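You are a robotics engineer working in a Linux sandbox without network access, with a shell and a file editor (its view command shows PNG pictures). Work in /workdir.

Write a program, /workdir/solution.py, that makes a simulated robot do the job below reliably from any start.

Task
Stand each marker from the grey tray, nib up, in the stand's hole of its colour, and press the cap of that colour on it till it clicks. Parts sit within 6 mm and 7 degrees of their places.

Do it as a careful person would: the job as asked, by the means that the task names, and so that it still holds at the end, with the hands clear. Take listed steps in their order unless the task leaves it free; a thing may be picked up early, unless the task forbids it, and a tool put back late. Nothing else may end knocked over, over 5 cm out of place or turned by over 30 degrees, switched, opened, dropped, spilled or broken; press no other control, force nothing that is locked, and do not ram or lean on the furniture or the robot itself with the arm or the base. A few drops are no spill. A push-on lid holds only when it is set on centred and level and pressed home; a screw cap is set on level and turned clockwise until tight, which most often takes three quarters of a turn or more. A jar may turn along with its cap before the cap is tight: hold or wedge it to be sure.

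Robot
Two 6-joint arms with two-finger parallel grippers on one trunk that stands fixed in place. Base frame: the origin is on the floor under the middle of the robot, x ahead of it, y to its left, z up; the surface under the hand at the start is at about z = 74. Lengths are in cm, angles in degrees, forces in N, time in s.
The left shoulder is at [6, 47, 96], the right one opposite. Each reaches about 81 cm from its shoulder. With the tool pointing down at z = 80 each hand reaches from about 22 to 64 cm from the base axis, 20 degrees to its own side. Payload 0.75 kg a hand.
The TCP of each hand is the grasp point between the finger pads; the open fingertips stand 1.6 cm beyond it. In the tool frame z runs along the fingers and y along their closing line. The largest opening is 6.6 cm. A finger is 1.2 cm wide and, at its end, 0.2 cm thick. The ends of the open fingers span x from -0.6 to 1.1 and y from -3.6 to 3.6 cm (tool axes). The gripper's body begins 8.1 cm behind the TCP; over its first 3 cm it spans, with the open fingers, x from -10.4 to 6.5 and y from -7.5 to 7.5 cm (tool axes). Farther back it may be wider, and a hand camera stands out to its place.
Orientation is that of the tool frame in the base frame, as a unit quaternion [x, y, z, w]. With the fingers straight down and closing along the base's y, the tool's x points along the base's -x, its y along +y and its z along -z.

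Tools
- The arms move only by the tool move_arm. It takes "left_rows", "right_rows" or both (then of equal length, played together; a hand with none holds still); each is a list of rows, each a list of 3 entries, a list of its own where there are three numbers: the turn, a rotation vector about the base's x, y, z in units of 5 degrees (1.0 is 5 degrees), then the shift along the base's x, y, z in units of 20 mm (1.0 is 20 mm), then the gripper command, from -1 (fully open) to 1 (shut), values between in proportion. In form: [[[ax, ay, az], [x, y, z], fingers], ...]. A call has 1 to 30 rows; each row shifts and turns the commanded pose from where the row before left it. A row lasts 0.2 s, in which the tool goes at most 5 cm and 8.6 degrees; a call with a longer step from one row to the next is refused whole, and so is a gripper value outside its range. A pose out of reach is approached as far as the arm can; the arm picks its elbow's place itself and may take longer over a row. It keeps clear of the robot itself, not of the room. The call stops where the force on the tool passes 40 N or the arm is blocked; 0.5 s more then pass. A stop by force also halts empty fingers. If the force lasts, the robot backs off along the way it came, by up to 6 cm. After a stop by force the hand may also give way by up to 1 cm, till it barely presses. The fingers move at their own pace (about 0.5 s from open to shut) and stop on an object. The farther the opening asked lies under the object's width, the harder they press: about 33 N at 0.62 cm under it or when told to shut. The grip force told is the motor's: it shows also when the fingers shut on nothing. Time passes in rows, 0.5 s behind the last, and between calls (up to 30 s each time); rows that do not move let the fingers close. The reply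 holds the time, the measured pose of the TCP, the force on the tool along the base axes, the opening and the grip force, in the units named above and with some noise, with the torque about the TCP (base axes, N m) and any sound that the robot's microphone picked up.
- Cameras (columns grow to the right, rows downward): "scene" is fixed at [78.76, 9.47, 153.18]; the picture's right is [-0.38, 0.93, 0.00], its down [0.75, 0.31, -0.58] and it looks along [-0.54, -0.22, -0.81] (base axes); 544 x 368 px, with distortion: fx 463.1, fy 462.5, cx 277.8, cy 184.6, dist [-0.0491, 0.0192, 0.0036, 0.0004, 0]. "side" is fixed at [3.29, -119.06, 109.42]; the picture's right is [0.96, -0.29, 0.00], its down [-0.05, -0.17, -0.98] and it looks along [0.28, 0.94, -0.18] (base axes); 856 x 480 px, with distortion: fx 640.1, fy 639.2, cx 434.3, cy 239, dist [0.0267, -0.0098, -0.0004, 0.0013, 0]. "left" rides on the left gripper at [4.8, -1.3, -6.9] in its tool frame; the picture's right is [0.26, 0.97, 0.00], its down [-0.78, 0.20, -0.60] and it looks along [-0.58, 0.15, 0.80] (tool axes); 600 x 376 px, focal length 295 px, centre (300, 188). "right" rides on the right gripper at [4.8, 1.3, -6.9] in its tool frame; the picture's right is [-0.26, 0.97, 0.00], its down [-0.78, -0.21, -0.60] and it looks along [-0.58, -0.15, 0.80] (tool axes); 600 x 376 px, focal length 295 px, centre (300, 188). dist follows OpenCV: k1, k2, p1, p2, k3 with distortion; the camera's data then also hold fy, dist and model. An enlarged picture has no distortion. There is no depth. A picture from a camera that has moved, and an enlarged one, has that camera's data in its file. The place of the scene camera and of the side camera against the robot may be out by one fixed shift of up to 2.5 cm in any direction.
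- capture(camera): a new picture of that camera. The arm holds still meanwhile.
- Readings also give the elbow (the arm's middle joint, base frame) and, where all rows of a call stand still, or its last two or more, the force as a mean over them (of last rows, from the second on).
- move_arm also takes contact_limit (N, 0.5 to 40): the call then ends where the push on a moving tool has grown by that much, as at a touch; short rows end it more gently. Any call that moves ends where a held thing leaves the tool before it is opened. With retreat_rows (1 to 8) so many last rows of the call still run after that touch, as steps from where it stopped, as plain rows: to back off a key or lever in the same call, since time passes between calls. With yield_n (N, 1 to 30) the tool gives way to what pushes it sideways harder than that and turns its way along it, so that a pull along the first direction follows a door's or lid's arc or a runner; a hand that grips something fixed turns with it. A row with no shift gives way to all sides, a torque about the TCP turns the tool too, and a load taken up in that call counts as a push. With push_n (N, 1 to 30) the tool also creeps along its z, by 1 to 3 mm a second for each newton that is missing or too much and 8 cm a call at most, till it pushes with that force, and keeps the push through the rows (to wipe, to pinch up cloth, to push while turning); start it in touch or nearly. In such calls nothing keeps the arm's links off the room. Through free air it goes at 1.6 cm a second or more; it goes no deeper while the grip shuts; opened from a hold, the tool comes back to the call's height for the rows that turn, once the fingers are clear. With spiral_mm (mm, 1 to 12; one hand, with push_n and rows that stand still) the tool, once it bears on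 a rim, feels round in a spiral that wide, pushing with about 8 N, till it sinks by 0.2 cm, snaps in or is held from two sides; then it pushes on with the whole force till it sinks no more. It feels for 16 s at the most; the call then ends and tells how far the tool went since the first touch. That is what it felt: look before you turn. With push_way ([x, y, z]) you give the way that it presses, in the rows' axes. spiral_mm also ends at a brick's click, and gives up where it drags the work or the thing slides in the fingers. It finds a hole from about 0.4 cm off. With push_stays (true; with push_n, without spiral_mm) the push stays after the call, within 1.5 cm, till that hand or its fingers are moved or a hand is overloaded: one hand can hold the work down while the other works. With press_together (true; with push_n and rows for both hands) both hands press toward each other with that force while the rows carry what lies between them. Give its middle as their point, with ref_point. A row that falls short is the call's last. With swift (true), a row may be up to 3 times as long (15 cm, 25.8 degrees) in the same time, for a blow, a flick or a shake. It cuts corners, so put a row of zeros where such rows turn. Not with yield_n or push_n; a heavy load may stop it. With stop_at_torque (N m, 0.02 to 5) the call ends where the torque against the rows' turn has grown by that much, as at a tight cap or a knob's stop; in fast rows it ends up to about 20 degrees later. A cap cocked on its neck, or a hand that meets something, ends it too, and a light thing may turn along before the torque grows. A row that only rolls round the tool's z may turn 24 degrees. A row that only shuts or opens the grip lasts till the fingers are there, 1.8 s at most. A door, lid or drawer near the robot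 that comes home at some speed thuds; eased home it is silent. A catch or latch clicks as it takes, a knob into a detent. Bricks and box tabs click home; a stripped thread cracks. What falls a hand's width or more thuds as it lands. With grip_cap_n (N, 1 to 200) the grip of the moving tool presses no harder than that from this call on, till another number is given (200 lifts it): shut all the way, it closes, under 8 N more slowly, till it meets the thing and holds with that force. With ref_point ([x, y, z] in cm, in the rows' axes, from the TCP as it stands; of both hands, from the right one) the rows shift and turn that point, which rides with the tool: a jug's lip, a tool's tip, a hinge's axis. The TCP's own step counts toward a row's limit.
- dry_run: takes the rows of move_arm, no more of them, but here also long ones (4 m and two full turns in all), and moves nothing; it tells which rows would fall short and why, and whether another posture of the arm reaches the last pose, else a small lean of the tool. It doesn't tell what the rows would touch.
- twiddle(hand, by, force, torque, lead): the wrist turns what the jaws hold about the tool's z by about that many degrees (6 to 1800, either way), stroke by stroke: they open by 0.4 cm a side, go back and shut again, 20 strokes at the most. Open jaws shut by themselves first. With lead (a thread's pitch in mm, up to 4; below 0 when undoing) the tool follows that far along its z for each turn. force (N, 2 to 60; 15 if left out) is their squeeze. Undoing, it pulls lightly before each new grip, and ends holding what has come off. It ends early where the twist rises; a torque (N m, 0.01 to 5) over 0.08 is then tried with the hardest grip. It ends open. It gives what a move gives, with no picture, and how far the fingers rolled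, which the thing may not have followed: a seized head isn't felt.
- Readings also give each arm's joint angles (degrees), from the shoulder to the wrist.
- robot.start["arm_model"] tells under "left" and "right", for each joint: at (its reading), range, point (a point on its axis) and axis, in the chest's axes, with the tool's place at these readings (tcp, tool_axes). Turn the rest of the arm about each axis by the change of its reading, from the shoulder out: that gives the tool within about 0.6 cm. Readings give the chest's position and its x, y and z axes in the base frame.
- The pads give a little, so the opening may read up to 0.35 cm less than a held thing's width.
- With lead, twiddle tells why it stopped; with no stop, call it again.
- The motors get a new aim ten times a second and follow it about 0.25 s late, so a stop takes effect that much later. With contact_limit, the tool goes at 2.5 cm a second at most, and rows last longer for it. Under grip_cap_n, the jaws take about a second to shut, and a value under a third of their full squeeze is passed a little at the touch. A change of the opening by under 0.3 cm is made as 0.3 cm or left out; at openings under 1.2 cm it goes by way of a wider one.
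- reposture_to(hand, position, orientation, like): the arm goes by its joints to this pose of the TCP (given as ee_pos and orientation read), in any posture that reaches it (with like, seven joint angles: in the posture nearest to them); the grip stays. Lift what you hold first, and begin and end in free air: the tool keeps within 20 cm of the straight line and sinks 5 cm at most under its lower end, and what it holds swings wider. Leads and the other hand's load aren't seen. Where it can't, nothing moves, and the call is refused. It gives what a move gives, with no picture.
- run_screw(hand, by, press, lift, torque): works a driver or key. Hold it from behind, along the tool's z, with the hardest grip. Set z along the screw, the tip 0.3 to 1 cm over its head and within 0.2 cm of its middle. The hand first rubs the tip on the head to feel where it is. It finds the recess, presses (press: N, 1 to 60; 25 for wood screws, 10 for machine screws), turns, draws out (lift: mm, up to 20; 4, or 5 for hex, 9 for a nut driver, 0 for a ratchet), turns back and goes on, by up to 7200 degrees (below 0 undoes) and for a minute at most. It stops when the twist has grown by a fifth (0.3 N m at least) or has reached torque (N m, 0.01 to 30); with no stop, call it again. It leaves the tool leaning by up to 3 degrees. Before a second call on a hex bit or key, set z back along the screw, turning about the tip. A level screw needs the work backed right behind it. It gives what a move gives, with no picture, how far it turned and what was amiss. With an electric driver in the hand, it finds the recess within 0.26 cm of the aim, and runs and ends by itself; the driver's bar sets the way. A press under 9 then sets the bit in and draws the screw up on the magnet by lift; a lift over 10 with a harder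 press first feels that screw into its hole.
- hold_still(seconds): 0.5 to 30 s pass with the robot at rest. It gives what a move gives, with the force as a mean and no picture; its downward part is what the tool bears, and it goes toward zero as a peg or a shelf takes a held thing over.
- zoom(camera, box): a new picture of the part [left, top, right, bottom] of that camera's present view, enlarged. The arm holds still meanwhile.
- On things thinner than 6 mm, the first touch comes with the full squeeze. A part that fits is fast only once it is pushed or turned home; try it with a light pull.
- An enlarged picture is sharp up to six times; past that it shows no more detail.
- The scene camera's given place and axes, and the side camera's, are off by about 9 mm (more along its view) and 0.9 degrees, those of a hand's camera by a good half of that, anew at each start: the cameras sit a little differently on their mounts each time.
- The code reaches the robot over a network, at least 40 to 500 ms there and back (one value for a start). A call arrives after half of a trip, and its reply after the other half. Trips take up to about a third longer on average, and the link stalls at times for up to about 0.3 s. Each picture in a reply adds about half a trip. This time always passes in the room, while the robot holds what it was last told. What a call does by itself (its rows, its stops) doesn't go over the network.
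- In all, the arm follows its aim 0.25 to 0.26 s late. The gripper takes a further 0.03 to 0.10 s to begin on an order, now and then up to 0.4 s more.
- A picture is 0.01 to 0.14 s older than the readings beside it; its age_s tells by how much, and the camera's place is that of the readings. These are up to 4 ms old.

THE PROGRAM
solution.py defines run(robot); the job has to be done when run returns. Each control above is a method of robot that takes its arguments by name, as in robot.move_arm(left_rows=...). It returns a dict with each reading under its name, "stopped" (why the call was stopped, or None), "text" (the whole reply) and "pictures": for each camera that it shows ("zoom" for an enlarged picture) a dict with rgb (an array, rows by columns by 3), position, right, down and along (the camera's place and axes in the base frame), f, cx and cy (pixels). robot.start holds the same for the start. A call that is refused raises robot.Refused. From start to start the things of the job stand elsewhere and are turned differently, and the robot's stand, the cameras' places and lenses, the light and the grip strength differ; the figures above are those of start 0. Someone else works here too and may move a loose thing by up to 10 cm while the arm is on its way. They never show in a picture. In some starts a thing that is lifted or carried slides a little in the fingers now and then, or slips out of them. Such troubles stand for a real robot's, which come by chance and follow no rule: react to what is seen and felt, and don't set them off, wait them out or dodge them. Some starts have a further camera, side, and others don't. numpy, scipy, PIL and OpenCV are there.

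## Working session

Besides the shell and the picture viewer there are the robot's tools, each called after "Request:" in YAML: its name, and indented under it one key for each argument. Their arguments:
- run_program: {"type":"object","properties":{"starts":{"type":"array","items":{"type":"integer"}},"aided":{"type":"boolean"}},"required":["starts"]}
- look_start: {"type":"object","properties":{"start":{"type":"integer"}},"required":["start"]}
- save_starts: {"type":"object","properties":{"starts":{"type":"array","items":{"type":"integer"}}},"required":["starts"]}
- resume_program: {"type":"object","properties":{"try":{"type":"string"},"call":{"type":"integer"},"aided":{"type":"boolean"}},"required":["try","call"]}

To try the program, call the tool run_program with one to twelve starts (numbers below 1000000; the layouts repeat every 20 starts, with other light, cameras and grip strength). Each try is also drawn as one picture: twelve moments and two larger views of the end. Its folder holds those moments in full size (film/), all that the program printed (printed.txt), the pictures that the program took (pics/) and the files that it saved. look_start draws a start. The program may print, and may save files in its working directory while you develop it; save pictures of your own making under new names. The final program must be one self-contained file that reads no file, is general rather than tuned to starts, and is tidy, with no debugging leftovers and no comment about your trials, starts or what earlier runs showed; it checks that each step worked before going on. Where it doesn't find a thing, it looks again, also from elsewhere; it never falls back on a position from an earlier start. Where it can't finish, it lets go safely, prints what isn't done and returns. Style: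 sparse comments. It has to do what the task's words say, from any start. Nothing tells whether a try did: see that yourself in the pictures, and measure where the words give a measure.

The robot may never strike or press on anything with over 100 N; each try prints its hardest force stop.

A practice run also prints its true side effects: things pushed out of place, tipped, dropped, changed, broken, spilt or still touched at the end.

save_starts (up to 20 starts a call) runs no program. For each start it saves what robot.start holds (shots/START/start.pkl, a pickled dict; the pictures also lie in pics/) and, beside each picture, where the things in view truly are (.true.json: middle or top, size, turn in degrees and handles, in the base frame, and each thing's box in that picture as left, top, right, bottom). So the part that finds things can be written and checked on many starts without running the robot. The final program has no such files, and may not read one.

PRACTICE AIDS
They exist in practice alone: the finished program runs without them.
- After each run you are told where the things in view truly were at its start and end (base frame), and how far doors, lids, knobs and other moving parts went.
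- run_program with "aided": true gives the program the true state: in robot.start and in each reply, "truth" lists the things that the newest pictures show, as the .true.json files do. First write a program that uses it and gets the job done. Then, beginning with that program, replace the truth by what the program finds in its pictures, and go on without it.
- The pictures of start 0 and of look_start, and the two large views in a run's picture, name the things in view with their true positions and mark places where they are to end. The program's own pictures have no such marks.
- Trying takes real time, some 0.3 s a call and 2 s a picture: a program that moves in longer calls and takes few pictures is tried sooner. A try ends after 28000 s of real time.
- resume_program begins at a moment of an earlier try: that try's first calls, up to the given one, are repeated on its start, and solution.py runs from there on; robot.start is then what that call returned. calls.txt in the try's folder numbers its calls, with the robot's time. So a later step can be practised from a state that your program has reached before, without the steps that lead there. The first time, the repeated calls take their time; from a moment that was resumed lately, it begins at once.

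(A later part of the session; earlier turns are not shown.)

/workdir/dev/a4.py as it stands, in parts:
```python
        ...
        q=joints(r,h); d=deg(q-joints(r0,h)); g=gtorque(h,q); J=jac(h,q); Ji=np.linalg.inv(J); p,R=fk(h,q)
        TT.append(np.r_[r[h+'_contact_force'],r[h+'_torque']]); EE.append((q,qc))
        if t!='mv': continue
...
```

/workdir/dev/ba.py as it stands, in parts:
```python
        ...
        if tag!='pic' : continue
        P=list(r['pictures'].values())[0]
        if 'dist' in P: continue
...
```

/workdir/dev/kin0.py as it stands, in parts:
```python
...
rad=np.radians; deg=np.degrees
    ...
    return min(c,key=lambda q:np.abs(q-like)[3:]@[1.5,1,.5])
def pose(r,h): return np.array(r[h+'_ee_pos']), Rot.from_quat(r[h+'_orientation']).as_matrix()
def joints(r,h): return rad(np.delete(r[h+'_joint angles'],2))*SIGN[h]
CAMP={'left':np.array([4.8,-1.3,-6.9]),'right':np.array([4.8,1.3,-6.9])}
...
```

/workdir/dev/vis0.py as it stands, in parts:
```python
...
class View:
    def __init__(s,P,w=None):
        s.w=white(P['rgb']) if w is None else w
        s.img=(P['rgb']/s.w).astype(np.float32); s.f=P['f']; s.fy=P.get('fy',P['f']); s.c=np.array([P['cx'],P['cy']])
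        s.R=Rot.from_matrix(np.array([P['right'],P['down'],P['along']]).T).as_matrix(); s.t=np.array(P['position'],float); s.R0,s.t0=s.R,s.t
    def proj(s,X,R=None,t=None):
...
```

```bash
mkdir -p /workdir/src; cd /workdir; cat > src/a_kin.py <<'E'
"""Stands eight markers nib up in their stand and presses the caps on.

Both arms first calibrate themselves on the coloured rings of the stand. Markers and caps
are then found by fitting their known shapes to the hand cameras' pictures. One arm works
while the other watches. Lengths are in cm, angles in radians.
"""
import itertools

import cv2
import numpy as np
from numpy import degrees as deg, radians as rad
from numpy.linalg import norm
from scipy.optimize import least_squares
from scipy.spatial.transform import Rotation

UP = np.array([0., 0., 1.])


def rot_y(a):
    c, s = np.cos(a), np.sin(a)
    return np.array([[c, 0, s], [0, 1, 0], [-s, 0, c]])


def rot_z(a):
    c, s = np.cos(a), np.sin(a)
    return np.array([[c, -s, 0], [s, c, 0], [0, 0, 1]])


def turn(v):
    return cv2.Rodrigues(np.array(v, float))[0]


def turn_of(R):
    return Rotation.from_matrix(R).as_rotvec()


def unit(v):
    return v / (norm(v, axis=-1, keepdims=True) + 1e-12)


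def wrap(a):
    return (a + np.pi) % (2 * np.pi) - np.pi


def heading(v):
    return np.arctan2(v[1], v[0])


def level(a):
    return np.array([np.cos(a), np.sin(a), 0.])


def circle(n):
    a = np.arange(n) * 2 * np.pi / n
    return np.stack([np.cos(a), np.sin(a), 0 * a], 1)


def grid(*axes):
    return np.stack(np.meshgrid(*axes, indexing='ij'), -1)


def tool_axes(azimuth, pitch, roll=0.):
    """The tool points along azimuth, pitch below the horizontal, with its camera underneath."""
    return rot_z(azimuth) @ rot_y(np.pi / 2 + pitch) @ rot_z(roll)


class Trouble(Exception):
    """A step did not work out."""


# ---------------------------------------------------------------- arms

UPPER_ARM, FOREARM, HAND, BEND = np.hypot(30, 6), 30., 19.97, np.arctan2(6, 30)
LOWEST = rad([-172, -100, 27, -171, 14, -171])
HIGHEST = rad([172, 67, 170, 171, 122, 171])
FRICTION_BAND = rad([.12, .76, .44, .15, .22, .18])
SAG = rad([0, .16, .08, .7, .2, 0])
COMPLIANCE = rad([1.3, .22, .25, 5.7, 1.55, 5.7])
JOINT_STEP = rad([.035, .035, .04, .1, .07, .2])
OPEN = 6.6


class Arm:
    """Joint-space control of one arm. All poses are true ones: readings plus calibration."""

    def __init__(self, robot, name):
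        self.robot, self.name = robot, name
        self.side = 1 if name == 'left' else -1
        self.shoulder = np.array([6., 47. * self.side, 96.])
        self.offset = np.zeros(6)
        self.mount = np.zeros(6)
        self.play = np.zeros(6)
        self.opening = OPEN
        self.held = None
        self.white = None
        self.read(robot.start)
        self.read_camera(robot.start['pictures'][name])

    def frames(self, q):
        base = rot_z(q[0])
        elbow = self.shoulder + base @ rot_y(q[1] + BEND)[:, 2] * UPPER_ARM
        fore = base @ rot_y(q[1] + q[2])
        wrist = elbow + fore[:, 2] * FOREARM
        rolled = fore @ rot_z(q[3])
        R = rolled @ rot_y(q[4]) @ rot_z(q[5])
        axes = np.array([UP, base[:, 1], base[:, 1], fore[:, 2], rolled[:, 1], R[:, 2]])
        pivots = np.array([self.shoulder, self.shoulder, elbow, wrist, wrist, wrist])
        return wrist + R[:, 2] * HAND, R, axes, pivots

    def pose(self, q=None):
        return self.frames(self.q if q is None else q)[:2]

    def jacobian(self, q):
        p, _, axes, pivots = self.frames(q)
        return np.vstack([np.cross(axes, p - pivots).T, axes.T])

    def solve(self, p, R):
        w = p - R[:, 2] * HAND - self.shoulder
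        c = (w @ w - UPPER_ARM ** 2 - FOREARM ** 2) / (2 * UPPER_ARM * FOREARM)
        if abs(c) >= 1:
            return None
        b = np.arccos(c)
        lean = np.arctan2(norm(w[:2]), w[2]) - np.arctan2(FOREARM * np.sin(b), UPPER_ARM + FOREARM * c)
        M = (rot_z(heading(w)) @ rot_y(lean + b)).T @ R
        q = np.array([heading(w), lean - BEND, b + BEND, np.arctan2(M[1, 2], M[0, 2]),
                      np.arccos(np.clip(M[2, 2], -1, 1)), np.arctan2(M[2, 1], -M[2, 0])])
        return q if (q - self.offset > LOWEST).all() and (q - self.offset < HIGHEST).all() else None

    def sag(self, q):
        p, R, axes, pivots = self.frames(q)
        elbow, wrist = pivots[2], pivots[3]
        torque = np.zeros(6)
        for last, centre, kg in ((1, (self.shoulder + elbow) / 2, .8), (2, .4 * elbow + .6 * wrist, .95),
                                 (4, wrist + 8 * R[:, 2], .85)):
            torque[:last + 1] += (axes * np.cross(centre - pivots, UP)).sum(1)[:last + 1] * .098 * kg
        return SAG * torque

    @property
    def q(self):
        return self.reading + self.offset

    def read(self, reply):
        n, s = self.name, -self.side
        q = rad(np.delete(reply[n + '_joint angles'], 2)) * [s, 1, 1, s, 1, s]
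        p, R = self.pose(q)
        miss = np.r_[reply[n + '_ee_pos'] - p, turn_of(Rotation.from_quat(reply[n + '_orientation']).as_matrix() @ R.T)]
        w = np.repeat([1 / .015, 1 / rad(.06)], 3)
        J = self.jacobian(q) * w[:, None]
        self.reading = q + np.linalg.solve(J.T @ J + np.eye(6) / rad(.05) ** 2, J.T @ (miss * w))
        self.width = reply[n + '_gripper_width']
        self.force = np.array(reply[n + '_contact_force'])

    def read_camera(self, picture):
        p, R = self.pose(self.reading)
        axes, place = camera_frame(picture)
        self.camera = R.T @ axes, R.T @ (place - p)

    def camera_pose(self, p, R):
        axes, place = self.camera
        return R @ axes @ turn(self.mount[:3]), p + R @ (place + self.mount[3:])

    def follow(self, path, opening=None, rest=0, **options):
        """Runs through joint positions, one to a row, leading each joint by its sag and friction."""
        if opening is not None:
            self.opening = opening
        fingers = float(np.clip(1 - 2 * self.opening / OPEN, -1, 1))
        aims, last = [self.reading + self.sag(self.q) + self.play * FRICTION_BAND], self.q
        for q in path:
            moves = np.abs(q - last) > JOINT_STEP
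            self.play = np.where(moves, np.sign(q - last), self.play)
            last = np.where(moves, q, last)
            aims.append(last - self.offset + self.sag(q) + self.play * FRICTION_BAND)
        return self.send(aims, fingers, rest, **options)

    def send(self, aims, fingers, rest=0, **options):
        poses = [self.pose(q) for q in aims]
        rows = []
        for (p0, R0), (p1, R1) in zip(poses, poses[1:]):
            spin, shift = deg(turn_of(R1 @ R0.T)) / 5, (p1 - p0) / 2
            n = int(max(norm(spin) / 1.65, norm(shift) / 2.4)) + 1
            rows += [[(spin / n).tolist(), (shift / n).tolist(), fingers]] * n
        rows += [[[0, 0, 0], [0, 0, 0], fingers]] * rest
        parts = -(-len(rows) // 30)
        for i in range(parts):
            part = rows[i * len(rows) // parts:(i + 1) * len(rows) // parts]
            reply = self.robot.move_arm(**{self.name + '_rows': part}, **options)
            self.read(reply)
            if reply['stopped']:
                self.play = np.zeros(6)
                break
        return reply

    def sweep(self, q0, q1, step=3.5):
        (p0, R0), (p1, R1) = self.pose(q0), self.pose(q1)
        n = int(max(norm(p1 - p0) / step, norm(q1 - q0) / rad(2 * step))) + 1
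        return [q0 + (q1 - q0) * (i + 1) / n for i in range(n)]

    def line(self, p1, R1, step=1., start=None):
        p0, R0 = start or self.pose()
        spin = turn_of(R1 @ R0.T)
        n = int(max(norm(p1 - p0) / step, norm(spin) / rad(4 * step))) + 1
        path = [self.solve(p0 + (p1 - p0) * t, turn(spin * t) @ R0) for t in np.arange(1, n + 1) / n]
        return None if any(q is None for q in path) else path

    def settle(self, q, within=.06):
        """Corrects the pose until the tool is where these joint angles put it."""
        p, R = self.pose(q)
        for _ in range(7):
            p0, R0 = self.pose()
            if norm(p - p0) < within and norm(turn_of(R @ R0.T)) < rad(7 * within):
                return True
            self.follow([q])
        return norm(p - self.pose()[0]) < 3 * within

    def grip(self, opening, **options):
        return self.follow([], opening, rest=2, **options)

    def look(self, box=None):
        if box is None:
            picture = self.robot.capture(camera=self.name)['pictures'][self.name]
        else:
            picture = self.robot.zoom(camera=self.name, box=box)['pictures']['zoom']
        return View(picture, self)
E
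cat > src/b_see.py <<'E'


# ---------------------------------------------------------------- pictures

COLOURS = ['orange', 'purple', 'pink', 'yellow', 'green', 'red', 'blue', 'black']
# hue, its spread, least saturation
PAINT = {'red': (2, 13, .3), 'orange': (24, 12, .6), 'yellow': (50, 12, .42), 'green': (142, 30, .28),
         'blue': (234, 18, .28), 'purple': (266, 18, .28), 'pink': (327, 18, .28)}


def ramp(x, zero, one):
    return np.clip((x - zero) / (one - zero), 0, 1)


def likeness(rgb, colour):
    """From 0 to 1: how well white-balanced pixels match a colour."""
    hsv = cv2.cvtColor(rgb.reshape(-1, 1, 3), cv2.COLOR_RGB2HSV).reshape(rgb.shape)
    h, s, v = hsv[..., 0], hsv[..., 1], hsv[..., 2]
    if colour == 'black':
        return ramp(v, .5, .3) * ramp(s * v, .12, .07)
    hue, spread, least = PAINT[colour]
    return ramp(np.abs((h - hue + 180) % 360 - 180), spread, .6 * spread) * ramp(s, least, least + .12) * ramp(v, .08, .16)


def white_of(rgb):
    x = rgb[::3, ::3].reshape(-1, 3).astype(np.float32) + 1
    grey = x[np.ptp(x, axis=1) < .3 * x.mean(1)]
    if len(grey) < 50:
        grey = x
    return np.median(grey[grey.mean(1) >= np.percentile(grey.mean(1), 80)], 0)


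def camera_frame(picture):
    axes = np.array([picture['right'], picture['down'], picture['along']]).T
    return Rotation.from_matrix(axes).as_matrix(), np.array(picture['position'], float)


class View:
    """A white-balanced picture and the calibrated pose of its camera."""

    def __init__(self, picture, arm):
        self.rgb = picture['rgb'].astype(np.float32) / white_of(picture['rgb'])
        self.f, self.centre = picture['f'], np.array([picture['cx'], picture['cy']]) - .5
        self.size = np.array(self.rgb.shape[1::-1])
        self.arm, self.reading, self.width = arm, arm.reading, arm.width
        p, R = arm.pose(arm.reading)
        axes, place = camera_frame(picture)
        self.in_tool = R.T @ axes, R.T @ (place - p)
        self.locate(arm.offset, arm.mount)

    def locate(self, offset, mount):
        self.tool = p, R = self.arm.pose(self.reading + offset)
        self.R = R @ self.in_tool[0] @ turn(mount[:3])
        self.t = p + R @ (self.in_tool[1] + mount[3:])

    def project(self, X, R=None, t=None):
        Y = (X - (self.t if t is None else t)) @ (self.R if R is None else R)
        return Y[..., :2] / np.maximum(Y[..., 2:], .1) * self.f + self.centre

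    def shows(self, uv, margin=3):
        return ((uv > margin) & (uv < self.size - 1 - margin)).all(-1)

    def sample(self, uv, image=None):
        image = self.rgb if image is None else image
        flat = uv.reshape(-1, 2).astype(np.float32)
        padded = np.vstack([flat, np.zeros((-len(flat) % 512, 2), np.float32)]).reshape(-1, 512, 2)
        values = cv2.remap(image, padded, None, cv2.INTER_LINEAR, borderValue=0)
        return values.reshape((-1,) + image.shape[2:])[:len(flat)].reshape(uv.shape[:-1] + image.shape[2:])

    def edges(self, uv, normals, colour, reach):
        """Seeks along the normals where the colour ends. Gives the places, which were found, and what lies outside."""
        steps = np.arange(-int(2 * reach) - 6, int(2 * reach) + 7) * .5
        lines = self.sample(uv[:, None] + normals[:, None] * steps[:, None])
        drop = cv2.filter2D(likeness(lines, colour), -1, np.float32([[1, 1, 1, 1, 0, -1, -1, -1, -1]]) / 4)[:, 6:-6]
        best = np.argmax(drop - .1 * (steps[6:-6] / reach) ** 2, 1)
        rows = np.arange(len(uv))
        window = lines[rows[:, None], best[:, None] + np.arange(1, 12)]
        outside = window[:, -2:].mean(1)
        step = window[:, :2].mean(1) - outside
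        share = ((window - outside[:, None]) * step[:, None]).sum(2) / ((step ** 2).sum(1)[:, None] + 1e-6)
        fine = (share[:, 1:-1].sum(1) - 4.5) * .5
        found = uv + normals * (steps[best + 6] + fine - .15)[:, None]
        good = (drop[rows, best] > .4) & self.shows(found, 4) & (np.abs(fine) < 1.5) & (norm(step, axis=1) > .08)
        return found, good, outside


# ---------------------------------------------------------------- the stand

TABLE = 74.
HOLES = np.array([[(i // 4 - .5) * 4.6, (i % 4 - 1.5) * 4.8, 4.5 + i // 4 * 1.585] for i in range(8)])
RING_OUTER, RING_INNER = (1.714, 1.74), (1.08, 1.134)


def on_stand(stand, X):
    """From the stand's frame (x, y, z, yaw) to the base frame."""
    return X @ rot_z(stand[3]).T + stand[:3]


def seek_stand(view, around, span, yaws, cell=.25):
    """The pose at which the pattern of coloured rings matches the picture best, and the score."""
    offsets = np.arange(-span - 10, span + 10, cell)
    n, edge = len(offsets), int(10 / cell)
    r = norm(grid(*[np.arange(-8, 9) * cell] * 2), axis=-1)
    annulus = np.float32((r > 1) & (r < 1.8))
    maps = []
    for colour, hole in zip(COLOURS[:7], HOLES):
        plane = grid(offsets + around[0], offsets + around[1], [around[2] + hole[2]])[:, :, 0]
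        match = cv2.filter2D(likeness(view.sample(view.project(plane)), colour), -1, annulus / annulus.sum())
        maps.append(np.sqrt(np.maximum(match, 0)))
    best = 0, None
    for yaw in yaws:
        cells = np.round(HOLES @ rot_z(yaw).T / cell).astype(int)
        score = sum(m[edge + i:n - edge + i, edge + j:n - edge + j] for m, (i, j, _) in zip(maps, cells))
        i, j = np.unravel_index(score.argmax(), score.shape)
        if score[i, j] > best[0]:
            best = score[i, j], np.array([around[0] + offsets[edge + i], around[1] + offsets[edge + j], around[2], yaw])
    return best


def sight_stand(view, stand):
    """Fits the rings' edges. Gives the pixels of the holes' middles and which rings were well seen, or None."""
    R, t = view.R, view.t
    rim = circle(36)
    for reach in (10, 7, 4, 2.5, 2):
        points, pixels, normals, seen = [], [], [], np.zeros(8)
        for i, colour in enumerate(COLOURS):
            rims = [on_stand(stand, HOLES[i] + rim * r[i // 4]) for r in (RING_OUTER, RING_INNER)]
            outer, inner = (view.project(X, R, t) for X in rims)
            along = np.roll(outer, -1, 0) - np.roll(outer, 1, 0)
            n = unit(along[:, ::-1] * [1, -1])
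            n *= np.sign(((outer - inner) * n).sum())
            wide = ((outer - inner) * n).sum(1) > 3.2
            for X, uv, way in [(rims[0], outer, n), (rims[1], inner, -n)][:1 if reach > 3 else 2]:
                found, good, beyond = view.edges(uv, way, colour, reach)
                if reach < 3:
                    good &= wide & (beyond[:, 0] > 1.15 * beyond[:, 2]) & (beyond[:, 0] > .25)
                points.append(X[good]), pixels.append(found[good]), normals.append(way[good])
                seen[i] += good.sum()
        points, pixels, normals = map(np.vstack, (points, pixels, normals))
        if len(points) < 40:
            return None

        def misses(x):
            return np.r_[((view.project(points, R @ turn(x[:3]), t + x[3:]) - pixels) * normals).sum(1), 10 * x[:3], .5 * x[3:]]
        fit = least_squares(misses, np.zeros(6), loss='cauchy', f_scale=reach / 5, xtol=1e-4)
        R, t = R @ turn(fit.x[:3]), t + fit.x[3:]
    if (seen > 20).sum() < 4 or np.median(np.abs(fit.fun)) > .45:
        return None
    return view.project(on_stand(stand, HOLES), R, t), seen > 20


def calibrate(arms, stand, sightings):
    """Fits the stand's pose, the joints' zero errors and the cameras' mounts to all sightings of the stand."""
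    spread = np.r_[rad([1, .8, .8, 3, 1.5, 2.5]), rad([.5] * 3), [.5] * 3]

    def misses(x):
        out = [(x[2:3] - TABLE) / .3, x[4:16] / spread, x[16:] / spread]
        for view, pixels, seen in sightings:
            own = x[4:].reshape(2, 12)[arms.index(view.arm)]
            view.locate(own[:6], own[6:])
            out.append((view.project(on_stand(x[:4], HOLES)) - pixels)[seen].ravel() / (view.f / 600))
        return np.concatenate(out)
    x = np.concatenate([stand] + [np.r_[arm.offset, arm.mount] for arm in arms])
    fit = least_squares(misses, x, x_scale=np.r_[1, 1, 1, .02, spread, spread], loss='soft_l1', f_scale=2, xtol=1e-5)
    misses(fit.x)
    for arm, own in zip(arms, fit.x[4:].reshape(2, 12)):
        arm.offset, arm.mount = own[:6], own[6:]
    return fit.x[:4], np.sqrt(np.mean(fit.fun[25:] ** 2))
E
cat > dev/design.py <<'E'
# choose calibration poses by predicted TCP error at working poses
import pickle,sys
exec(open('src/a_kin.py').read()+open('src/b_see.py').read())
np.set_printoptions(precision=2,suppress=True,linewidth=190)
class Rb: start=pickle.load(open('shots/0/start.pkl','rb'))
arm=Arm(Rb,'right'); rng=np.random.default_rng(0)
def calpose(stand,az,pitch,roll,dist):
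    R=tool_axes(heading(stand[:3]-arm.shoulder)-arm.side*az,pitch,-arm.side*roll)
    axes,place=arm.camera
    p=stand[:3]+5*UP-R@axes@unit(np.array([0,-.3,1]))*dist-R@place
    if p[2]<89 or p[0]<24 or (p+R@[-10.4,0,-11])[2]<89 or (p+R@[6.5,0,-7])[2]<88 or (p-20*R[:,2])[2]<93: return None
    if (p+R@[-10.4,0,-11])[0]>stand[0]+16: return None
    return arm.solve(p,R)
stands=[np.array([x,y,74,0.]) for x,y in [(48.6,-6.5),(53.6,-1.5),(43.6,-6.5),(48.6,8.5)]]
def Jv(q,stand):
    def f(x):
        arm.mount=x[10:]; R,t=arm.camera_pose(*arm.pose(q+x[4:10])); Y=(on_stand(stand+x[:4],HOLES)-t)@R; return (Y[:,:2]/Y[:,2:]*295).ravel()
    f0=f(np.zeros(16)); J=np.stack([(f(e*1e-5)-f0)/1e-5 for e in np.eye(16)],1); arm.mount=np.zeros(6); return J.T@J/.7**2
def ops(stand):
    Js=[]
    for p,R in [(stand[:3]+[2,0,12],tool_axes(rad(20),rad(10))),(stand[:3]+[-2,-7,12],tool_axes(rad(20),rad(10))),(stand[:3]+[-7,-22,1],tool_axes(0,rad(90))),(stand[:3]+[-12,-8,1],tool_axes(2,rad(90)))]:
        q=arm.solve(p,R)
        if q is None: continue
        J=np.zeros((3,16)); J[:,:3]=-np.eye(3); J[:,3]=-np.cross(UP,p-stand[:3]); J[:,4:10]=arm.jacobian(q)[:3]; Js.append(J)
    return np.vstack(Js)
C=[]
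while len(C)<500:
    c=(rng.choice(np.arange(-60,61,15)),rng.choice(np.arange(20,111,10)),rng.choice(np.arange(-180,180,30)),rng.choice([19,22,25,28]))
    R=tool_axes(0,rad(c[1]),rad(c[2])); el=-(R@arm.camera[0]@unit(np.array([0,-.3,1])))[2]
    if el<np.sin(rad(38)): continue
    qs=[calpose(s,*rad(c[:3]),c[3]) for s in stands]
    if sum(q is None for q in qs)>0 or max(abs(q[5]) for q in qs)>2.8 or max(abs(q[3]) for q in qs)>2.8: continue
    C.append((c,[Jv(q,s) for q,s in zip(qs,stands)],qs[0]))
P0=np.diag(1/np.r_[10,10,.3,1,rad([1,.8,.8,3,1.5,2.5]),rad([.5]*3),[.5]*3]**2); O=[ops(s) for s in stands]
def cost(S): return np.sqrt(np.mean([np.trace(O[k]@np.linalg.solve(P0+sum(C[i][1][k] for i in S),O[k].T))/len(O[k])*3 for k in range(4)]))
for N in (6,8,10):
    S=list(rng.choice(len(C),N))
    for it in range(3):
        for k in range(N): S[k]=min(range(len(C)),key=lambda i:cost(S[:k]+[i]+S[k+1:]))
    print(N,cost(S)); 
    for i in sorted(S,key=lambda i:C[i][2][5]): print('   ',[int(a) for a in C[i][0]],deg(C[i][2]))
E
time python3 dev/design.py
```

```text
6 0.07194675709621788
    [-15, 50, -90, 25] [ 48.41   9.72 117.81 -42.4   18.89 -33.71]
    [60, 30, 120, 25] [12.53 38.38 84.87 63.77 74.86  0.02]
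    [60, 30, 120, 25] [12.53 38.38 84.87 63.77 74.86  0.02]
    [15, 40, 120, 25] [ 35.92   9.67 122.87  90.85  17.14  14.11]
    [-45, 60, 0, 22] [ 60.29  30.53  82.93 -32.17  55.81  77.64]
    [45, 40, -120, 25] [ 16.18  32.53  87.44  58.87  58.53 135.47]
8 0.060987745625778425
    [45, 60, -30, 22] [  26.82   30.52   82.95   32.17   55.8  -107.64]
    [-15, 50, -90, 25] [ 48.41   9.72 117.81 -42.4   18.89 -33.71]
    [15, 40, 90, 28] [ 37.07   3.23 129.95  93.9   16.33 -18.26]
    [60, 30, 120, 25] [12.53 38.38 84.87 63.77 74.86  0.02]
    [60, 30, 120, 25] [12.53 38.38 84.87 63.77 74.86  0.02]
    [15, 30, -150, 28] [ 21.56  10.5  129.61 111.96  34.19  73.38]
    [-45, 60, 0, 22] [ 60.29  30.53  82.93 -32.17  55.81  77.64]
    [45, 40, -120, 25] [ 16.18  32.53  87.44  58.87  58.53 135.47]
10 0.054303045724330125
    [45, 60, -30, 22] [  26.82   30.52   82.95   32.17   55.8  -107.64]
    [-15, 50, -90, 25] [ 48.41   9.72 117.81 -42.4   18.89 -33.71]
    [15, 40, 90, 28] [ 37.07   3.23 129.95  93.9   16.33 -18.26]
    [60, 30, 120, 25] [12.53 38.38 84.87 63.77 74.86  0.02]
    [60, 30, 120, 25] [12.53 38.38 84.87 63.77 74.86  0.02]
    [60, 30, 120, 25] [12.53 38.38 84.87 63.77 74.86  0.02]
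    [15, 30, -150, 28] [ 21.56  10.5  129.61 111.96  34.19  73.38]
    [-45, 60, 0, 22] [ 60.29  30.53  82.93 -32.17  55.81  77.64]
    [-45, 60, 0, 22] [ 60.29  30.53  82.93 -32.17  55.81  77.64]
    [45, 40, -120, 25] [ 16.18  32.53  87.44  58.87  58.53 135.47]
real	0m5.048s
user	0m5.154s
sys	0m0.052s
```

```bash
cd /workdir; cat > dev/p4.py <<'E'
import pickle,time
np.set_printoptions(precision=2,suppress=True,linewidth=190)
SAVE=[]
def dump(tag,v): SAVE.append(dict(tag=tag,rgb=(np.clip(v.rgb*150,0,255)).astype(np.uint8),f=v.f,centre=v.centre,R=v.R,t=v.t,tool=v.tool,arm=v.arm.name,width=v.width,other=[a.pose() for a in ARMS]))
CAL=[(0,75,0,25),(45,60,-30,22),(-15,50,-90,25),(15,40,90,28),(60,30,120,25),(15,30,-150,28),(-45,60,0,22),(45,40,-120,25),(20,60,0,20)]
def run(robot):
    global ARMS
    ARMS=arms=[Arm(robot,'left'),Arm(robot,'right')]; L,Rr=arms
    def go(a,p,R):
        q=a.solve(np.array(p,float),R)
        if q is None: print('no ik',p); return False
        path=a.sweep(a.q,q)
        if min(a.pose(x)[0][2] for x in path)<min(p[2],a.pose()[0][2])-1.5:
            mid=(a.q+q)/2; mid[1]-=rad(14); path=a.sweep(a.q,mid)+a.sweep(mid,q)
        r=a.follow(path,rest=1)
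        if r['stopped']: print(r['stopped'])
        return q
    def park(a): go(a,[28,40*a.side,100],tool_axes(0,rad(90)))
    for a in arms: go(a,[36,18*a.side,100],tool_axes(-a.side*rad(20),rad(90)))
    views=[a.look() for a in arms]
    t0=time.time(); found=[seek_stand(v,np.array([50,0,TABLE]),28,rad(np.arange(-30,31,3))) for v in views]; print(found,time.time()-t0)
    stand=max(found,key=lambda f:f[0])[1]; S=[]
    for a in arms: park(a)
    for a in arms:
        for az,pitch,roll,dist in CAL:
            R=tool_axes(heading(stand[:3]-a.shoulder)-a.side*rad(az),rad(pitch),-a.side*rad(roll))
            p=stand[:3]+5*UP-R@a.camera[0]@unit(np.array([0,-.3,1]))*dist-R@a.camera[1]
            if go(a,p,R) is False: continue
            t0=time.time(); v=a.look(); sc,g=seek_stand(v,stand,5,stand[3]+rad(np.arange(-8,9,2)))
            s=sight_stand(v,g)
            if s is None: print('no sight',sc); continue
            s0=(v,)+s; pre=np.abs(v.project(on_stand(stand,HOLES))-s[0]).max(); S.append(s0); stand,rms=calibrate(arms,stand,S)
            print(a.name,round(sc,1),s[1].sum(),round(pre,1),stand[:3],round(deg(stand[3]),2),round(rms,2),deg(a.offset),deg(a.mount[:3]),a.mount[3:],round(time.time()-t0,1))
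        park(a)
    for v,_,_ in S: dump('cal',v)
    T={t['name']:t for t in robot.start['truth']}
    def st(a,q):
        t0=time.time(); out=[]
        p,R=a.pose(q)
        for i in range(4):
            out.append((round(norm(a.pose()[0]-p),2),round(deg(norm(turn_of(R@a.pose()[1].T))),2))); a.follow([q])
        print('settle',np.array(out).tolist())
    def zoomat(a,X,k):
        v=a.look(); u=v.project(np.array(X,float)); u=np.clip(u,[300/k,188/k],[600-300/k,376-188/k])
        return a.look([float(u[0]-300/k),float(u[1]-188/k),float(u[0]+300/k),float(u[1]+188/k)])
    for a,names in ((Rr,['orange sketch marker','green whiteboard marker','black cap','pink cap','red cap']),(L,['purple sketch marker','green cap'])):
        for n in names:
            if n not in T: continue
            X=np.array(T[n]['centre'])
            for az,pitch in ((0,105),(-a.side*70,70)):
                R=tool_axes(rad(az),rad(pitch)); d=(22 if 'marker' in n else 19)
                p=X-R@a.camera[0]@unit(np.array([0,-.25,1]))*d-R@a.camera[1]; p[2]=max(p[2],83.5)
                q=go(a,p,R)
                if q is False: continue
                st(a,q); dump(n,zoomat(a,X,2.2 if 'marker' in n else 5))
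        for y in (10,30):
            if go(a,[44,a.side*y,102],tool_axes(0,rad(90))) is not False: dump('survey',a.look())
        if go(a,[34,a.side*22,104],tool_axes(0,rad(125))) is not False: dump('survey',a.look())
        if go(a,[48,a.side*20,102],tool_axes(0,rad(62))) is not False: dump('survey',a.look())
        park(a)
    go(L,[38,16,106],tool_axes(rad(-80),rad(30)))
    for w in (2.5,):
        Rr.grip(w)
        for az in (0,90):
            go(Rr,[42,-18,98],tool_axes(rad(az+10),rad(90))); dump(f'finger{az}',zoomat(L,[42,-18,102],3)); dump(f'hand{az}',L.look())
    for a in arms:
        for w in (6.6,4,2.5,1.5):
            a.grip(w); dump(f'own{w}',a.look([150,60,450,248])); print(w,a.width)
    try: print(robot.zoom(camera='scene',box=[0,0,544,368])['text'])
    except Exception as e: print(e)
    pickle.dump((SAVE,stand,T),open('log.pkl','wb'))
E
cat src/a_kin.py src/b_see.py dev/p4.py > solution.py
```

```text
(no output)
```

Request:
run_program:
  starts: [0]
  aided: true

```text
start 0: the program ran to its end; ended at 266 s after 184 calls; force stops 0; side effects: none; picture: runs/005_start0/film.png
truly, at the start (base frame, cm): yellow sketch marker middle [42.2, 7.5, 75.1], turned -90.0 degrees; pink sketch marker middle [42.2, -20.5, 75.1], turned -90.0 degrees; purple sketch marker middle [42.2, 16.5, 75.1], turned -90.0 degrees; orange sketch marker middle [42.2, -29.5, 75.1], turned -90.0 degrees; black whiteboard marker middle [41.5, 12.0, 75.2], turned -90.0 degrees; blue whiteboard marker middle [41.5, -34.0, 75.2], turned -90.0 degrees; red whiteboard marker middle [41.5, 21.0, 75.2], turned -90.0 degrees; green whiteboard marker middle [41.5, -25.0, 75.2], turned -90.0 degrees; black cap middle [51.3, -25.6, 75.2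], turned -107.0 degrees; blue cap middle [32.0, -10.7, 74.8], turned 111.0 degrees; red cap middle [40.5, -10.5, 75.2], turned 140.0 degrees; green cap middle [51.2, 6.9, 75.2], turned 95.0 degrees; yellow cap middle [32.6, -7.3, 74.7], turned 83.0 degrees; pink cap middle [39.8, -39.3, 74.7], turned -6.0 degrees; purple cap middle [36.6, -7.3, 75.1], turned 140.0 degrees; orange cap middle [42.8, -6.1, 75.1], turned 124.0 degrees
truly, at the end (base frame, cm): yellow sketch marker middle [42.2, 7.5, 75.1], turned -90.0 degrees; pink sketch marker middle [42.2, -20.5, 75.1], turned -90.0 degrees; purple sketch marker middle [42.2, 16.5, 75.1], turned -90.0 degrees; orange sketch marker middle [42.2, -29.5, 75.1], turned -90.0 degrees; black whiteboard marker middle [41.5, 12.0, 75.2], turned -90.0 degrees; blue whiteboard marker middle [41.5, -34.0, 75.2], turned -90.0 degrees; red whiteboard marker middle [41.5, 21.0, 75.2], turned -90.0 degrees; green whiteboard marker middle [41.5, -25.0, 75.2], turned -90.0 degrees; black cap middle [51.3, -25.6, 75.2], turned -107.0 degrees; blue cap middle [32.0, -10.7, 74.8], turned 111.0 degrees; red cap middle [40.5, -10.5, 75.2], turned 140.0 degrees; green cap middle [51.2, 6.9, 75.2], turned 95.0 degrees; yellow cap middle [32.6, -7.3, 74.7], turned 83.0 degrees; pink cap middle [39.8, -39.3, 74.7], turned -6.0 degrees; purple cap middle [36.6, -7.3, 75.1], turned 140.0 degrees; orange cap middle [42.8, -6.1, 75.1], turned 124.0 degrees
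0.5
left 6.0 8 1.1 [50.35 -5.85 74.44] 0.92 0.49 [ 0.   -0.08  0.1   1.88 -0.56  1.7 ] [ 0.2  -0.03  0.13] [-0.24 -0.55  0.65] 0.5
left 5.5 8 0.5 [50.36 -5.86 74.49] 0.81 0.49 [ 0.   -0.13  0.11  1.89 -0.57  1.78] [ 0.25 -0.03  0.15] [-0.25 -0.55  0.64] 0.5
left 5.6 7 0.9 [50.36 -5.86 74.47] 0.81 0.49 [ 0.   -0.11  0.1   1.89 -0.57  1.8 ] [ 0.3  -0.07  0.14] [-0.26 -0.53  0.62] 0.5
right 5.9 8 13.9 [49.78 -6.34 74.48] 0.18 0.47 [-0.47  0.17  0.03  1.65 -0.53 -1.09] [-0.01  0.12  0.06] [ 0.01 -0.22  0.14] 0.6
right 5.0 8 9.6 [49.7  -6.4  74.49] 0.09 0.45 [-0.92  0.15 -0.17  2.52  0.42 -1.85] [-0.7   0.07 -0.02] [-0.04 -0.16  0.29] 0.5
right 5.4 7 2.8 [49.61 -6.48 74.51] -0.05 0.44 [-0.96 -0.05 -0.06  2.5   0.54 -1.68] [-0.68 -0.01 -0.08] [-0.01 -0.06  0.35] 0.6
right 5.8 8 0.4 [49.59 -6.5  74.51] -0.07 0.42 [-0.94 -0.03 -0.07  2.49  0.57 -1.64] [-0.69 -0.03 -0.1 ] [-0.   -0.05  0.32] 0.6
right 6.0 8 1.1 [49.58 -6.5  74.5 ] -0.07 0.42 [-0.93 -0.17  0.06  2.45  0.51 -1.64] [-0.68  0.01 -0.06] [ 0.02 -0.06  0.4 ] 0.5
right 5.9 8 0.9 [49.6  -6.49 74.54] -0.1 0.43 [-0.94 -0.25  0.1   2.44  0.47 -1.64] [-0.58  0.03 -0.04] [-0.02 -0.07  0.4 ] 0.5
right 6.1 8 0.4 [49.59 -6.5  74.52] -0.1 0.42 [-0.93 -0.22  0.09  2.43  0.46 -1.63] [-0.57 -0.   -0.06] [-0.02 -0.06  0.39] 0.5
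right 5.9 8 0.6 [49.59 -6.49 74.53] -0.12 0.42 [-0.93 -0.22  0.08  2.43  0.47 -1.62] [-0.61 -0.   -0.05] [-0.01 -0.05  0.39] 0.6
right 5.8 7 0.9 [49.58 -6.5  74.53] -0.14 0.44 [-0.93 -0.21  0.08  2.43  0.48 -1.58] [-0.67 -0.03 -0.08] [ 0.01 -0.03  0.41] 0.6
settle [[0.08, 0.42], [0.11, 0.21], [0.07, 0.18], [0.1, 0.28]]
settle [[0.07, 0.4], [0.35, 0.35], [0.3, 0.34], [0.39, 0.68]]
settle [[0.13, 0.39], [0.07, 0.2], [0.08, 0.37], [0.13, 0.15]]
settle [[0.13, 0.54], [0.15, 0.66], [0.2, 0.26], [0.3, 0.37]]
settle [[0.16, 0.23], [0.09, 0.25], [0.21, 0.57], [0.18, 0.68]]
settle [[0.14, 0.58], [0.03, 0.26], [0.21, 0.14], [0.13, 0.11]]
settle [[0.13, 0.18], [0.06, 0.23], [0.07, 0.24], [0.16, 0.34]]
settle [[0.03, 0.17], [0.26, 0.28], [0.48, 0.34], [0.31, 0.25]]
settle [[0.49, 0.65], [0.23, 0.27], [0.26, 0.38], [0.19, 0.19]]
settle [[0.27, 0.3], [0.1, 0.07], [0.22, 0.5], [0.25, 0.45]]
settle [[0.3, 0.28], [0.1, 0.16], [0.09, 0.39], [0.25, 0.11]]
settle [[0.16, 0.16], [0.1, 0.26], [0.24, 0.18], [0.18, 0.18]]
no ik [51.86  6.3  86.01]
settle [[0.29, 0.36], [0.17, 0.3], [0.14, 0.25], [0.34, 0.54]]
6.6 6.59
4 4.0
2.5 2.48
1.5 1.51
6.6 6.59
4 4.0
2.5 2.48
1.5 1.51
0.98 times; it has an f, cx and cy of its own
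```

```bash
cd /workdir; sed 's/np.float64//g' runs/005_start0/printed.txt | cut -c1-220
```

```text
[(np.float32(1.2924651), array([38.5, -3.5, 74. ,  0. ])), (np.float32(4.893314), array([51.  , -6.75, 74.  ,  0.  ]))] 0.1400146484375
left 5.3 7 31.5 [50.33 -5.05 74.08] 2.52 0.1 [ 0.    0.48  0.18  1.72 -0.41  0.25] [-0.05  0.02  0.03] [ 0.06 -0.01  0.22] 0.5
left 5.1 7 14.7 [50.49 -5.79 74.17] 0.28 0.15 [ 0.    0.49 -0.06  2.01 -0.81  2.4 ] [-0.   -0.19  0.01] [-0.2  -0.37  0.43] 0.4
left 5.9 8 5.6 [50.3  -5.87 74.33] 0.91 0.17 [ 0.    0.08  0.05  1.87 -0.58  1.73] [ 0.27 -0.02  0.13] [-0.3  -0.57  0.6 ] 0.6
left 5.8 8 0.9 [50.31 -5.83 74.42] 0.9 0.16 [ 0.    0.01  0.05  1.91 -0.52  1.72] [ 0.28 -0.06  0.09] [-0.29 -0.54  0.56] 0.5
left 5.4 8 1.5 [50.37 -5.87 74.45] 0.96 0.3 [-0.   -0.2   0.21  1.95 -0.62  1.66] [ 0.37 -0.17  0.03] [-0.29 -0.49  0.68] 0.4
left 5.6 8 1.3 [50.36 -5.87 74.46] 0.97 0.4 [ 0.   -0.14  0.13  1.91 -0.55  1.66] [ 0.23 -0.08  0.08] [-0.26 -0.53  0.67] 0.5
left 6.0 8 1.1 [50.35 -5.85 74.44] 0.92 0.49 [ 0.   -0.08  0.1   1.88 -0.56  1.7 ] [ 0.2  -0.03  0.13] [-0.24 -0.55  0.65] 0.5
left 5.5 8 0.5 [50.36 -5.86 74.49] 0.81 0.49 [ 0.   -0.13  0.11  1.89 -0.57  1.78] [ 0.25 -0.03  0.15] [-0.25 -0.55  0.64] 0.5
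left 5.6 7 0.9 [50.36 -5.86 74.47] 0.81 0.49 [ 0.   -0.11  0.1   1.89 -0.57  1.8 ] [ 0.3  -0.07  0.14] [-0.26 -0.53  0.62] 0.5
right 5.9 8 13.9 [49.78 -6.34 74.48] 0.18 0.47 [-0.47  0.17  0.03  1.65 -0.53 -1.09] [-0.01  0.12  0.06] [ 0.01 -0.22  0.14] 0.6
right 5.0 8 9.6 [49.7  -6.4  74.49] 0.09 0.45 [-0.92  0.15 -0.17  2.52  0.42 -1.85] [-0.7   0.07 -0.02] [-0.04 -0.16  0.29] 0.5
right 5.4 7 2.8 [49.61 -6.48 74.51] -0.05 0.44 [-0.96 -0.05 -0.06  2.5   0.54 -1.68] [-0.68 -0.01 -0.08] [-0.01 -0.06  0.35] 0.6
right 5.8 8 0.4 [49.59 -6.5  74.51] -0.07 0.42 [-0.94 -0.03 -0.07  2.49  0.57 -1.64] [-0.69 -0.03 -0.1 ] [-0.   -0.05  0.32] 0.6
right 6.0 8 1.1 [49.58 -6.5  74.5 ] -0.07 0.42 [-0.93 -0.17  0.06  2.45  0.51 -1.64] [-0.68  0.01 -0.06] [ 0.02 -0.06  0.4 ] 0.5
right 5.9 8 0.9 [49.6  -6.49 74.54] -0.1 0.43 [-0.94 -0.25  0.1   2.44  0.47 -1.64] [-0.58  0.03 -0.04] [-0.02 -0.07  0.4 ] 0.5
right 6.1 8 0.4 [49.59 -6.5  74.52] -0.1 0.42 [-0.93 -0.22  0.09  2.43  0.46 -1.63] [-0.57 -0.   -0.06] [-0.02 -0.06  0.39] 0.5
right 5.9 8 0.6 [49.59 -6.49 74.53] -0.12 0.42 [-0.93 -0.22  0.08  2.43  0.47 -1.62] [-0.61 -0.   -0.05] [-0.01 -0.05  0.39] 0.6
right 5.8 7 0.9 [49.58 -6.5  74.53] -0.14 0.44 [-0.93 -0.21  0.08  2.43  0.48 -1.58] [-0.67 -0.03 -0.08] [ 0.01 -0.03  0.41] 0.6
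settle [[0.08, 0.42], [0.11, 0.21], [0.07, 0.18], [0.1, 0.28]]
settle [[0.07, 0.4], [0.35, 0.35], [0.3, 0.34], [0.39, 0.68]]
settle [[0.13, 0.39], [0.07, 0.2], [0.08, 0.37], [0.13, 0.15]]
settle [[0.13, 0.54], [0.15, 0.66], [0.2, 0.26], [0.3, 0.37]]
settle [[0.16, 0.23], [0.09, 0.25], [0.21, 0.57], [0.18, 0.68]]
settle [[0.14, 0.58], [0.03, 0.26], [0.21, 0.14], [0.13, 0.11]]
settle [[0.13, 0.18], [0.06, 0.23], [0.07, 0.24], [0.16, 0.34]]
settle [[0.03, 0.17], [0.26, 0.28], [0.48, 0.34], [0.31, 0.25]]
settle [[0.49, 0.65], [0.23, 0.27], [0.26, 0.38], [0.19, 0.19]]
settle [[0.27, 0.3], [0.1, 0.07], [0.22, 0.5], [0.25, 0.45]]
settle [[0.3, 0.28], [0.1, 0.16], [0.09, 0.39], [0.25, 0.11]]
settle [[0.16, 0.16], [0.1, 0.26], [0.24, 0.18], [0.18, 0.18]]
no ik [51.86  6.3  86.01]
settle [[0.29, 0.36], [0.17, 0.3], [0.14, 0.25], [0.34, 0.54]]
6.6 6.59
4 4.0
2.5 2.48
1.5 1.51
6.6 6.59
4 4.0
2.5 2.48
1.5 1.51
0.98 times; it has an f, cx and cy of its own
```

```bash
cd /workdir; cat > dev/a5.py <<'E'
import pickle,sys
exec(open('src/a_kin.py').read()+open('src/b_see.py').read())
np.set_printoptions(precision=2,suppress=True,linewidth=190,floatmode='fixed',sign=' ')
class Rb: start=pickle.load(open('shots/0/start.pkl','rb'))
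arm=Arm(Rb,'right')
L=pickle.load(open('runs/004_start0/log.pkl','rb'))
q0=None
for i,(tag,h,qc,r) in enumerate(L):
    if h!='right': continue
    arm.read(r); q=arm.reading
    if q0 is not None and tag in('ramp0','hold0','big0') and i<50: print(tag,deg(qc-qc0)[1:2],'dq',deg(q-q0),'e',deg(qc-q),round(r['time']-t0,2),np.array(r['right_joint angles'])[[1,3]])
    q0,qc0,t0=q,qc,r['time']
E
python3 dev/a5.py
```

```text
hold0 [ 0.00] dq [ 0.05  0.09  0.12 -0.01 -0.17  0.13] e [-0.01  0.64  0.11  0.17 -0.48 -0.14] 2.6 [  16.40  102.80]
hold0 [ 0.00] dq [ 0.02  0.01  0.08 -0.02 -0.04 -0.04] e [-0.03  0.63  0.03  0.19 -0.44 -0.10] 2.5 [  16.40  102.90]
hold0 [ 0.00] dq [-0.00  0.02  0.02 -0.00 -0.01 -0.00] e [-0.02  0.60  0.01  0.19 -0.42 -0.10] 2.6 [  16.40  102.90]
hold0 [ 0.00] dq [ 0.01  0.05  0.00 -0.03  0.02  0.01] e [-0.03  0.55  0.01  0.22 -0.44 -0.11] 2.5 [  16.50  102.90]
ramp0 [ 0.25] dq [-0.02  0.05  0.02  0.33 -0.07  0.02] e [ 0.11  0.75 -0.26  0.14 -0.12  0.11] 0.8 [  16.50  102.90]
ramp0 [ 0.25] dq [ 0.03  0.15  0.01  0.31 -0.01  0.27] e [ 0.20  0.85 -0.52  0.08  0.14  0.10] 0.8 [  16.60  102.90]
ramp0 [ 0.25] dq [ 0.23  0.20 -0.03  0.26  0.09  0.31] e [ 0.09  0.91 -0.74  0.07  0.30  0.03] 0.9 [  16.90  102.90]
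ramp0 [ 0.25] dq [ 0.07  0.35 -0.06  0.22  0.10  0.09] e [ 0.14  0.81 -0.93  0.10  0.45  0.19] 0.8 [  17.20  102.80]
ramp0 [ 0.25] dq [ 0.03  0.17 -0.22  0.27  0.32  0.28] e [ 0.23  0.89 -0.96  0.08  0.38  0.16] 0.7 [  17.40  102.60]
ramp0 [ 0.25] dq [ 0.13  0.23 -0.20  0.25  0.31  0.11] e [ 0.22  0.91 -1.01  0.08  0.32  0.30] 0.8 [  17.60  102.40]
ramp0 [ 0.25] dq [ 0.08  0.26 -0.23  0.32  0.35  0.34] e [ 0.27  0.91 -1.03  0.02  0.22  0.22] 0.8 [  17.80  102.20]
ramp0 [ 0.25] dq [ 0.18  0.16 -0.10  0.05 -0.01  0.18] e [ 0.21  1.00 -1.18  0.22  0.48  0.28] 0.7 [  18.00  102.10]
ramp0 [ 0.25] dq [ 0.10  0.36 -0.41  0.28  0.35  0.36] e [ 0.24  0.89 -1.02  0.19  0.38  0.17] 0.8 [  18.40  101.70]
ramp0 [ 0.25] dq [ 0.17  0.20 -0.18  0.23  0.23  0.24] e [ 0.19  0.94 -1.09  0.21  0.40  0.18] 0.8 [  18.60  101.50]
ramp0 [ 0.25] dq [ 0.05  0.33 -0.44  0.32  0.35  0.28] e [ 0.26  0.86 -0.90  0.14  0.30  0.15] 0.7 [  18.90  101.10]
ramp0 [ 0.25] dq [ 0.20  0.02 -0.02  0.00  0.02  0.20] e [ 0.19  1.09 -1.13  0.39  0.53  0.20] 0.8 [  18.90  101.00]
ramp0 [ 0.25] dq [ 0.11  0.35 -0.23  0.31  0.28  0.41] e [ 0.20  0.98 -1.15  0.33  0.50  0.04] 0.7 [  19.30  100.80]
ramp0 [ 0.25] dq [ 0.01  0.44 -0.58  0.37  0.60 -0.08] e [ 0.32  0.79 -0.82  0.21  0.15  0.37] 0.8 [  19.70  100.20]
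ramp0 [-0.25] dq [ 0.07  0.02 -0.03 -0.10  0.03  0.17] e [ 0.13  0.52 -0.54  0.06 -0.13 -0.05] 0.7 [  19.80  100.20]
ramp0 [-0.25] dq [ 0.03  0.02 -0.01 -0.31 -0.34 -0.13] e [-0.02  0.25 -0.29  0.12 -0.04 -0.17] 0.8 [  19.80  100.20]
ramp0 [-0.25] dq [-0.00  0.00  0.08 -0.18 -0.11 -0.18] e [-0.14 -0.00 -0.11  0.05 -0.18 -0.24] 0.8 [  19.80  100.30]
ramp0 [-0.25] dq [-0.02 -0.07  0.22 -0.36 -0.17  0.01] e [-0.25 -0.18 -0.08  0.16 -0.26 -0.50] 0.8 [  19.70  100.50]
ramp0 [-0.25] dq [-0.24  0.02  0.38 -0.15 -0.64 -0.78] e [-0.13 -0.45 -0.21  0.06  0.13  0.03] 1.0 [  19.70  100.90]
ramp0 [-0.25] dq [ 0.01 -0.01 -0.01 -0.11  0.09 -0.02] e [-0.26 -0.70  0.05 -0.08 -0.21 -0.20] 0.7 [  19.70  100.90]
ramp0 [-0.25] dq [-0.14 -0.17  0.16 -0.36 -0.18  0.01] e [-0.24 -0.78  0.14  0.03 -0.28 -0.46] 0.8 [  19.50  101.00]
ramp0 [-0.25] dq [-0.41 -0.35  0.28 -0.10 -0.18 -0.92] e [ 0.04 -0.68  0.11 -0.12 -0.35  0.21] 0.7 [  19.20  101.30]
ramp0 [-0.25] dq [ 0.03 -0.22  0.14 -0.29 -0.09  0.13] e [-0.11 -0.71  0.23 -0.08 -0.50 -0.17] 0.8 [  19.00  101.40]
ramp0 [-0.25] dq [-0.07 -0.27  0.37 -0.32 -0.36 -0.12] e [-0.16 -0.69  0.11 -0.02 -0.39 -0.30] 0.8 [  18.70  101.80]
ramp0 [-0.25] dq [-0.06 -0.29  0.42 -0.37 -0.41 -0.27] e [-0.23 -0.65 -0.06  0.10 -0.23 -0.28] 0.8 [  18.40  102.20]
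ramp0 [-0.25] dq [-0.22 -0.18  0.19 -0.30 -0.34 -0.19] e [-0.14 -0.72 -0.00  0.15 -0.14 -0.34] 0.8 [  18.20  102.40]
ramp0 [-0.25] dq [-0.15 -0.36  0.34 -0.05 -0.38 -0.64] e [-0.11 -0.61 -0.10 -0.05 -0.01  0.05] 0.7 [  17.90  102.80]
ramp0 [-0.25] dq [-0.05 -0.28  0.31 -0.30 -0.22 -0.07] e [-0.18 -0.58 -0.16  0.01 -0.04 -0.13] 0.8 [  17.60  103.10]
ramp0 [-0.25] dq [-0.00 -0.19  0.04 -0.29 -0.10 -0.03] e [-0.31 -0.65  0.06  0.05 -0.18 -0.35] 0.8 [  17.40  103.10]
ramp0 [-0.25] dq [-0.20 -0.32  0.35 -0.31 -0.24 -0.40] e [-0.23 -0.58 -0.04  0.11 -0.20 -0.20] 0.7 [  17.10  103.50]
ramp0 [-0.25] dq [-0.22 -0.07  0.05 -0.01  0.02 -0.21] e [-0.14 -0.75  0.16 -0.13 -0.47 -0.25] 0.8 [  17.00  103.50]
ramp0 [-0.25] dq [ 0.02 -0.43  0.51 -0.47 -0.74 -0.20] e [-0.28 -0.58 -0.10  0.09  0.02 -0.30] 0.7 [  16.60  104.00]
ramp0 [-0.25] dq [-0.14 -0.19  0.12 -0.02 -0.00 -0.11] e [-0.27 -0.63  0.03 -0.15 -0.23 -0.44] 0.8 [  16.40  104.10]
ramp0 [-0.25] dq [-0.19 -0.26  0.25 -0.25 -0.23 -0.46] e [-0.21 -0.63  0.02 -0.15 -0.25 -0.23] 0.8 [  16.10  104.40]
ramp0 [-0.25] dq [-0.04 -0.21  0.32 -0.24 -0.37 -0.33] e [-0.30 -0.66 -0.05 -0.16 -0.13 -0.15] 0.7 [  15.90  104.70]
ramp0 [-0.25] dq [-0.17 -0.17  0.06 -0.33 -0.14 -0.06] e [-0.25 -0.74  0.14 -0.09 -0.24 -0.34] 0.8 [  15.80  104.80]
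ramp0 [-0.25] dq [-0.15 -0.38  0.30 -0.19 -0.18 -0.44] e [-0.23 -0.61  0.09 -0.14 -0.31 -0.15] 0.7 [  15.40  105.10]
ramp0 [-0.25] dq [ 0.00 -0.05  0.12 -0.32 -0.24 -0.02] e [-0.35 -0.81  0.22 -0.07 -0.32 -0.37] 0.8 [  15.30  105.20]
ramp0 [ 0.25] dq [-0.01 -0.02  0.03 -0.00  0.01 -0.00] e [-0.22 -0.54 -0.06  0.18 -0.08 -0.12] 0.7 [  15.30  105.20]
ramp0 [ 0.25] dq [-0.02 -0.01  0.03  0.13  0.00  0.27] e [-0.07 -0.28 -0.34  0.31  0.16 -0.14] 0.8 [  15.30  105.30]
ramp0 [ 0.25] dq [ 0.00 -0.06  0.05  0.22  0.22  0.27] e [ 0.05  0.03 -0.63  0.33  0.19 -0.16] 0.8 [  15.20  105.30]
ramp0 [ 0.25] dq [ 0.23 -0.01 -0.05  0.17  0.31  0.17] e [-0.05  0.29 -0.83  0.41  0.13 -0.08] 0.8 [  15.20  105.20]
ramp0 [ 0.25] dq [ 0.10  0.02 -0.24  0.38  0.24  0.43] e [-0.02  0.52 -0.84  0.28  0.14 -0.26] 0.8 [  15.20  105.00]
ramp0 [ 0.25] dq [-0.01  0.01 -0.17  0.29  0.08 -0.02] e [ 0.11  0.76 -0.92  0.24  0.30  0.01] 0.8 [  15.30  104.80]
```

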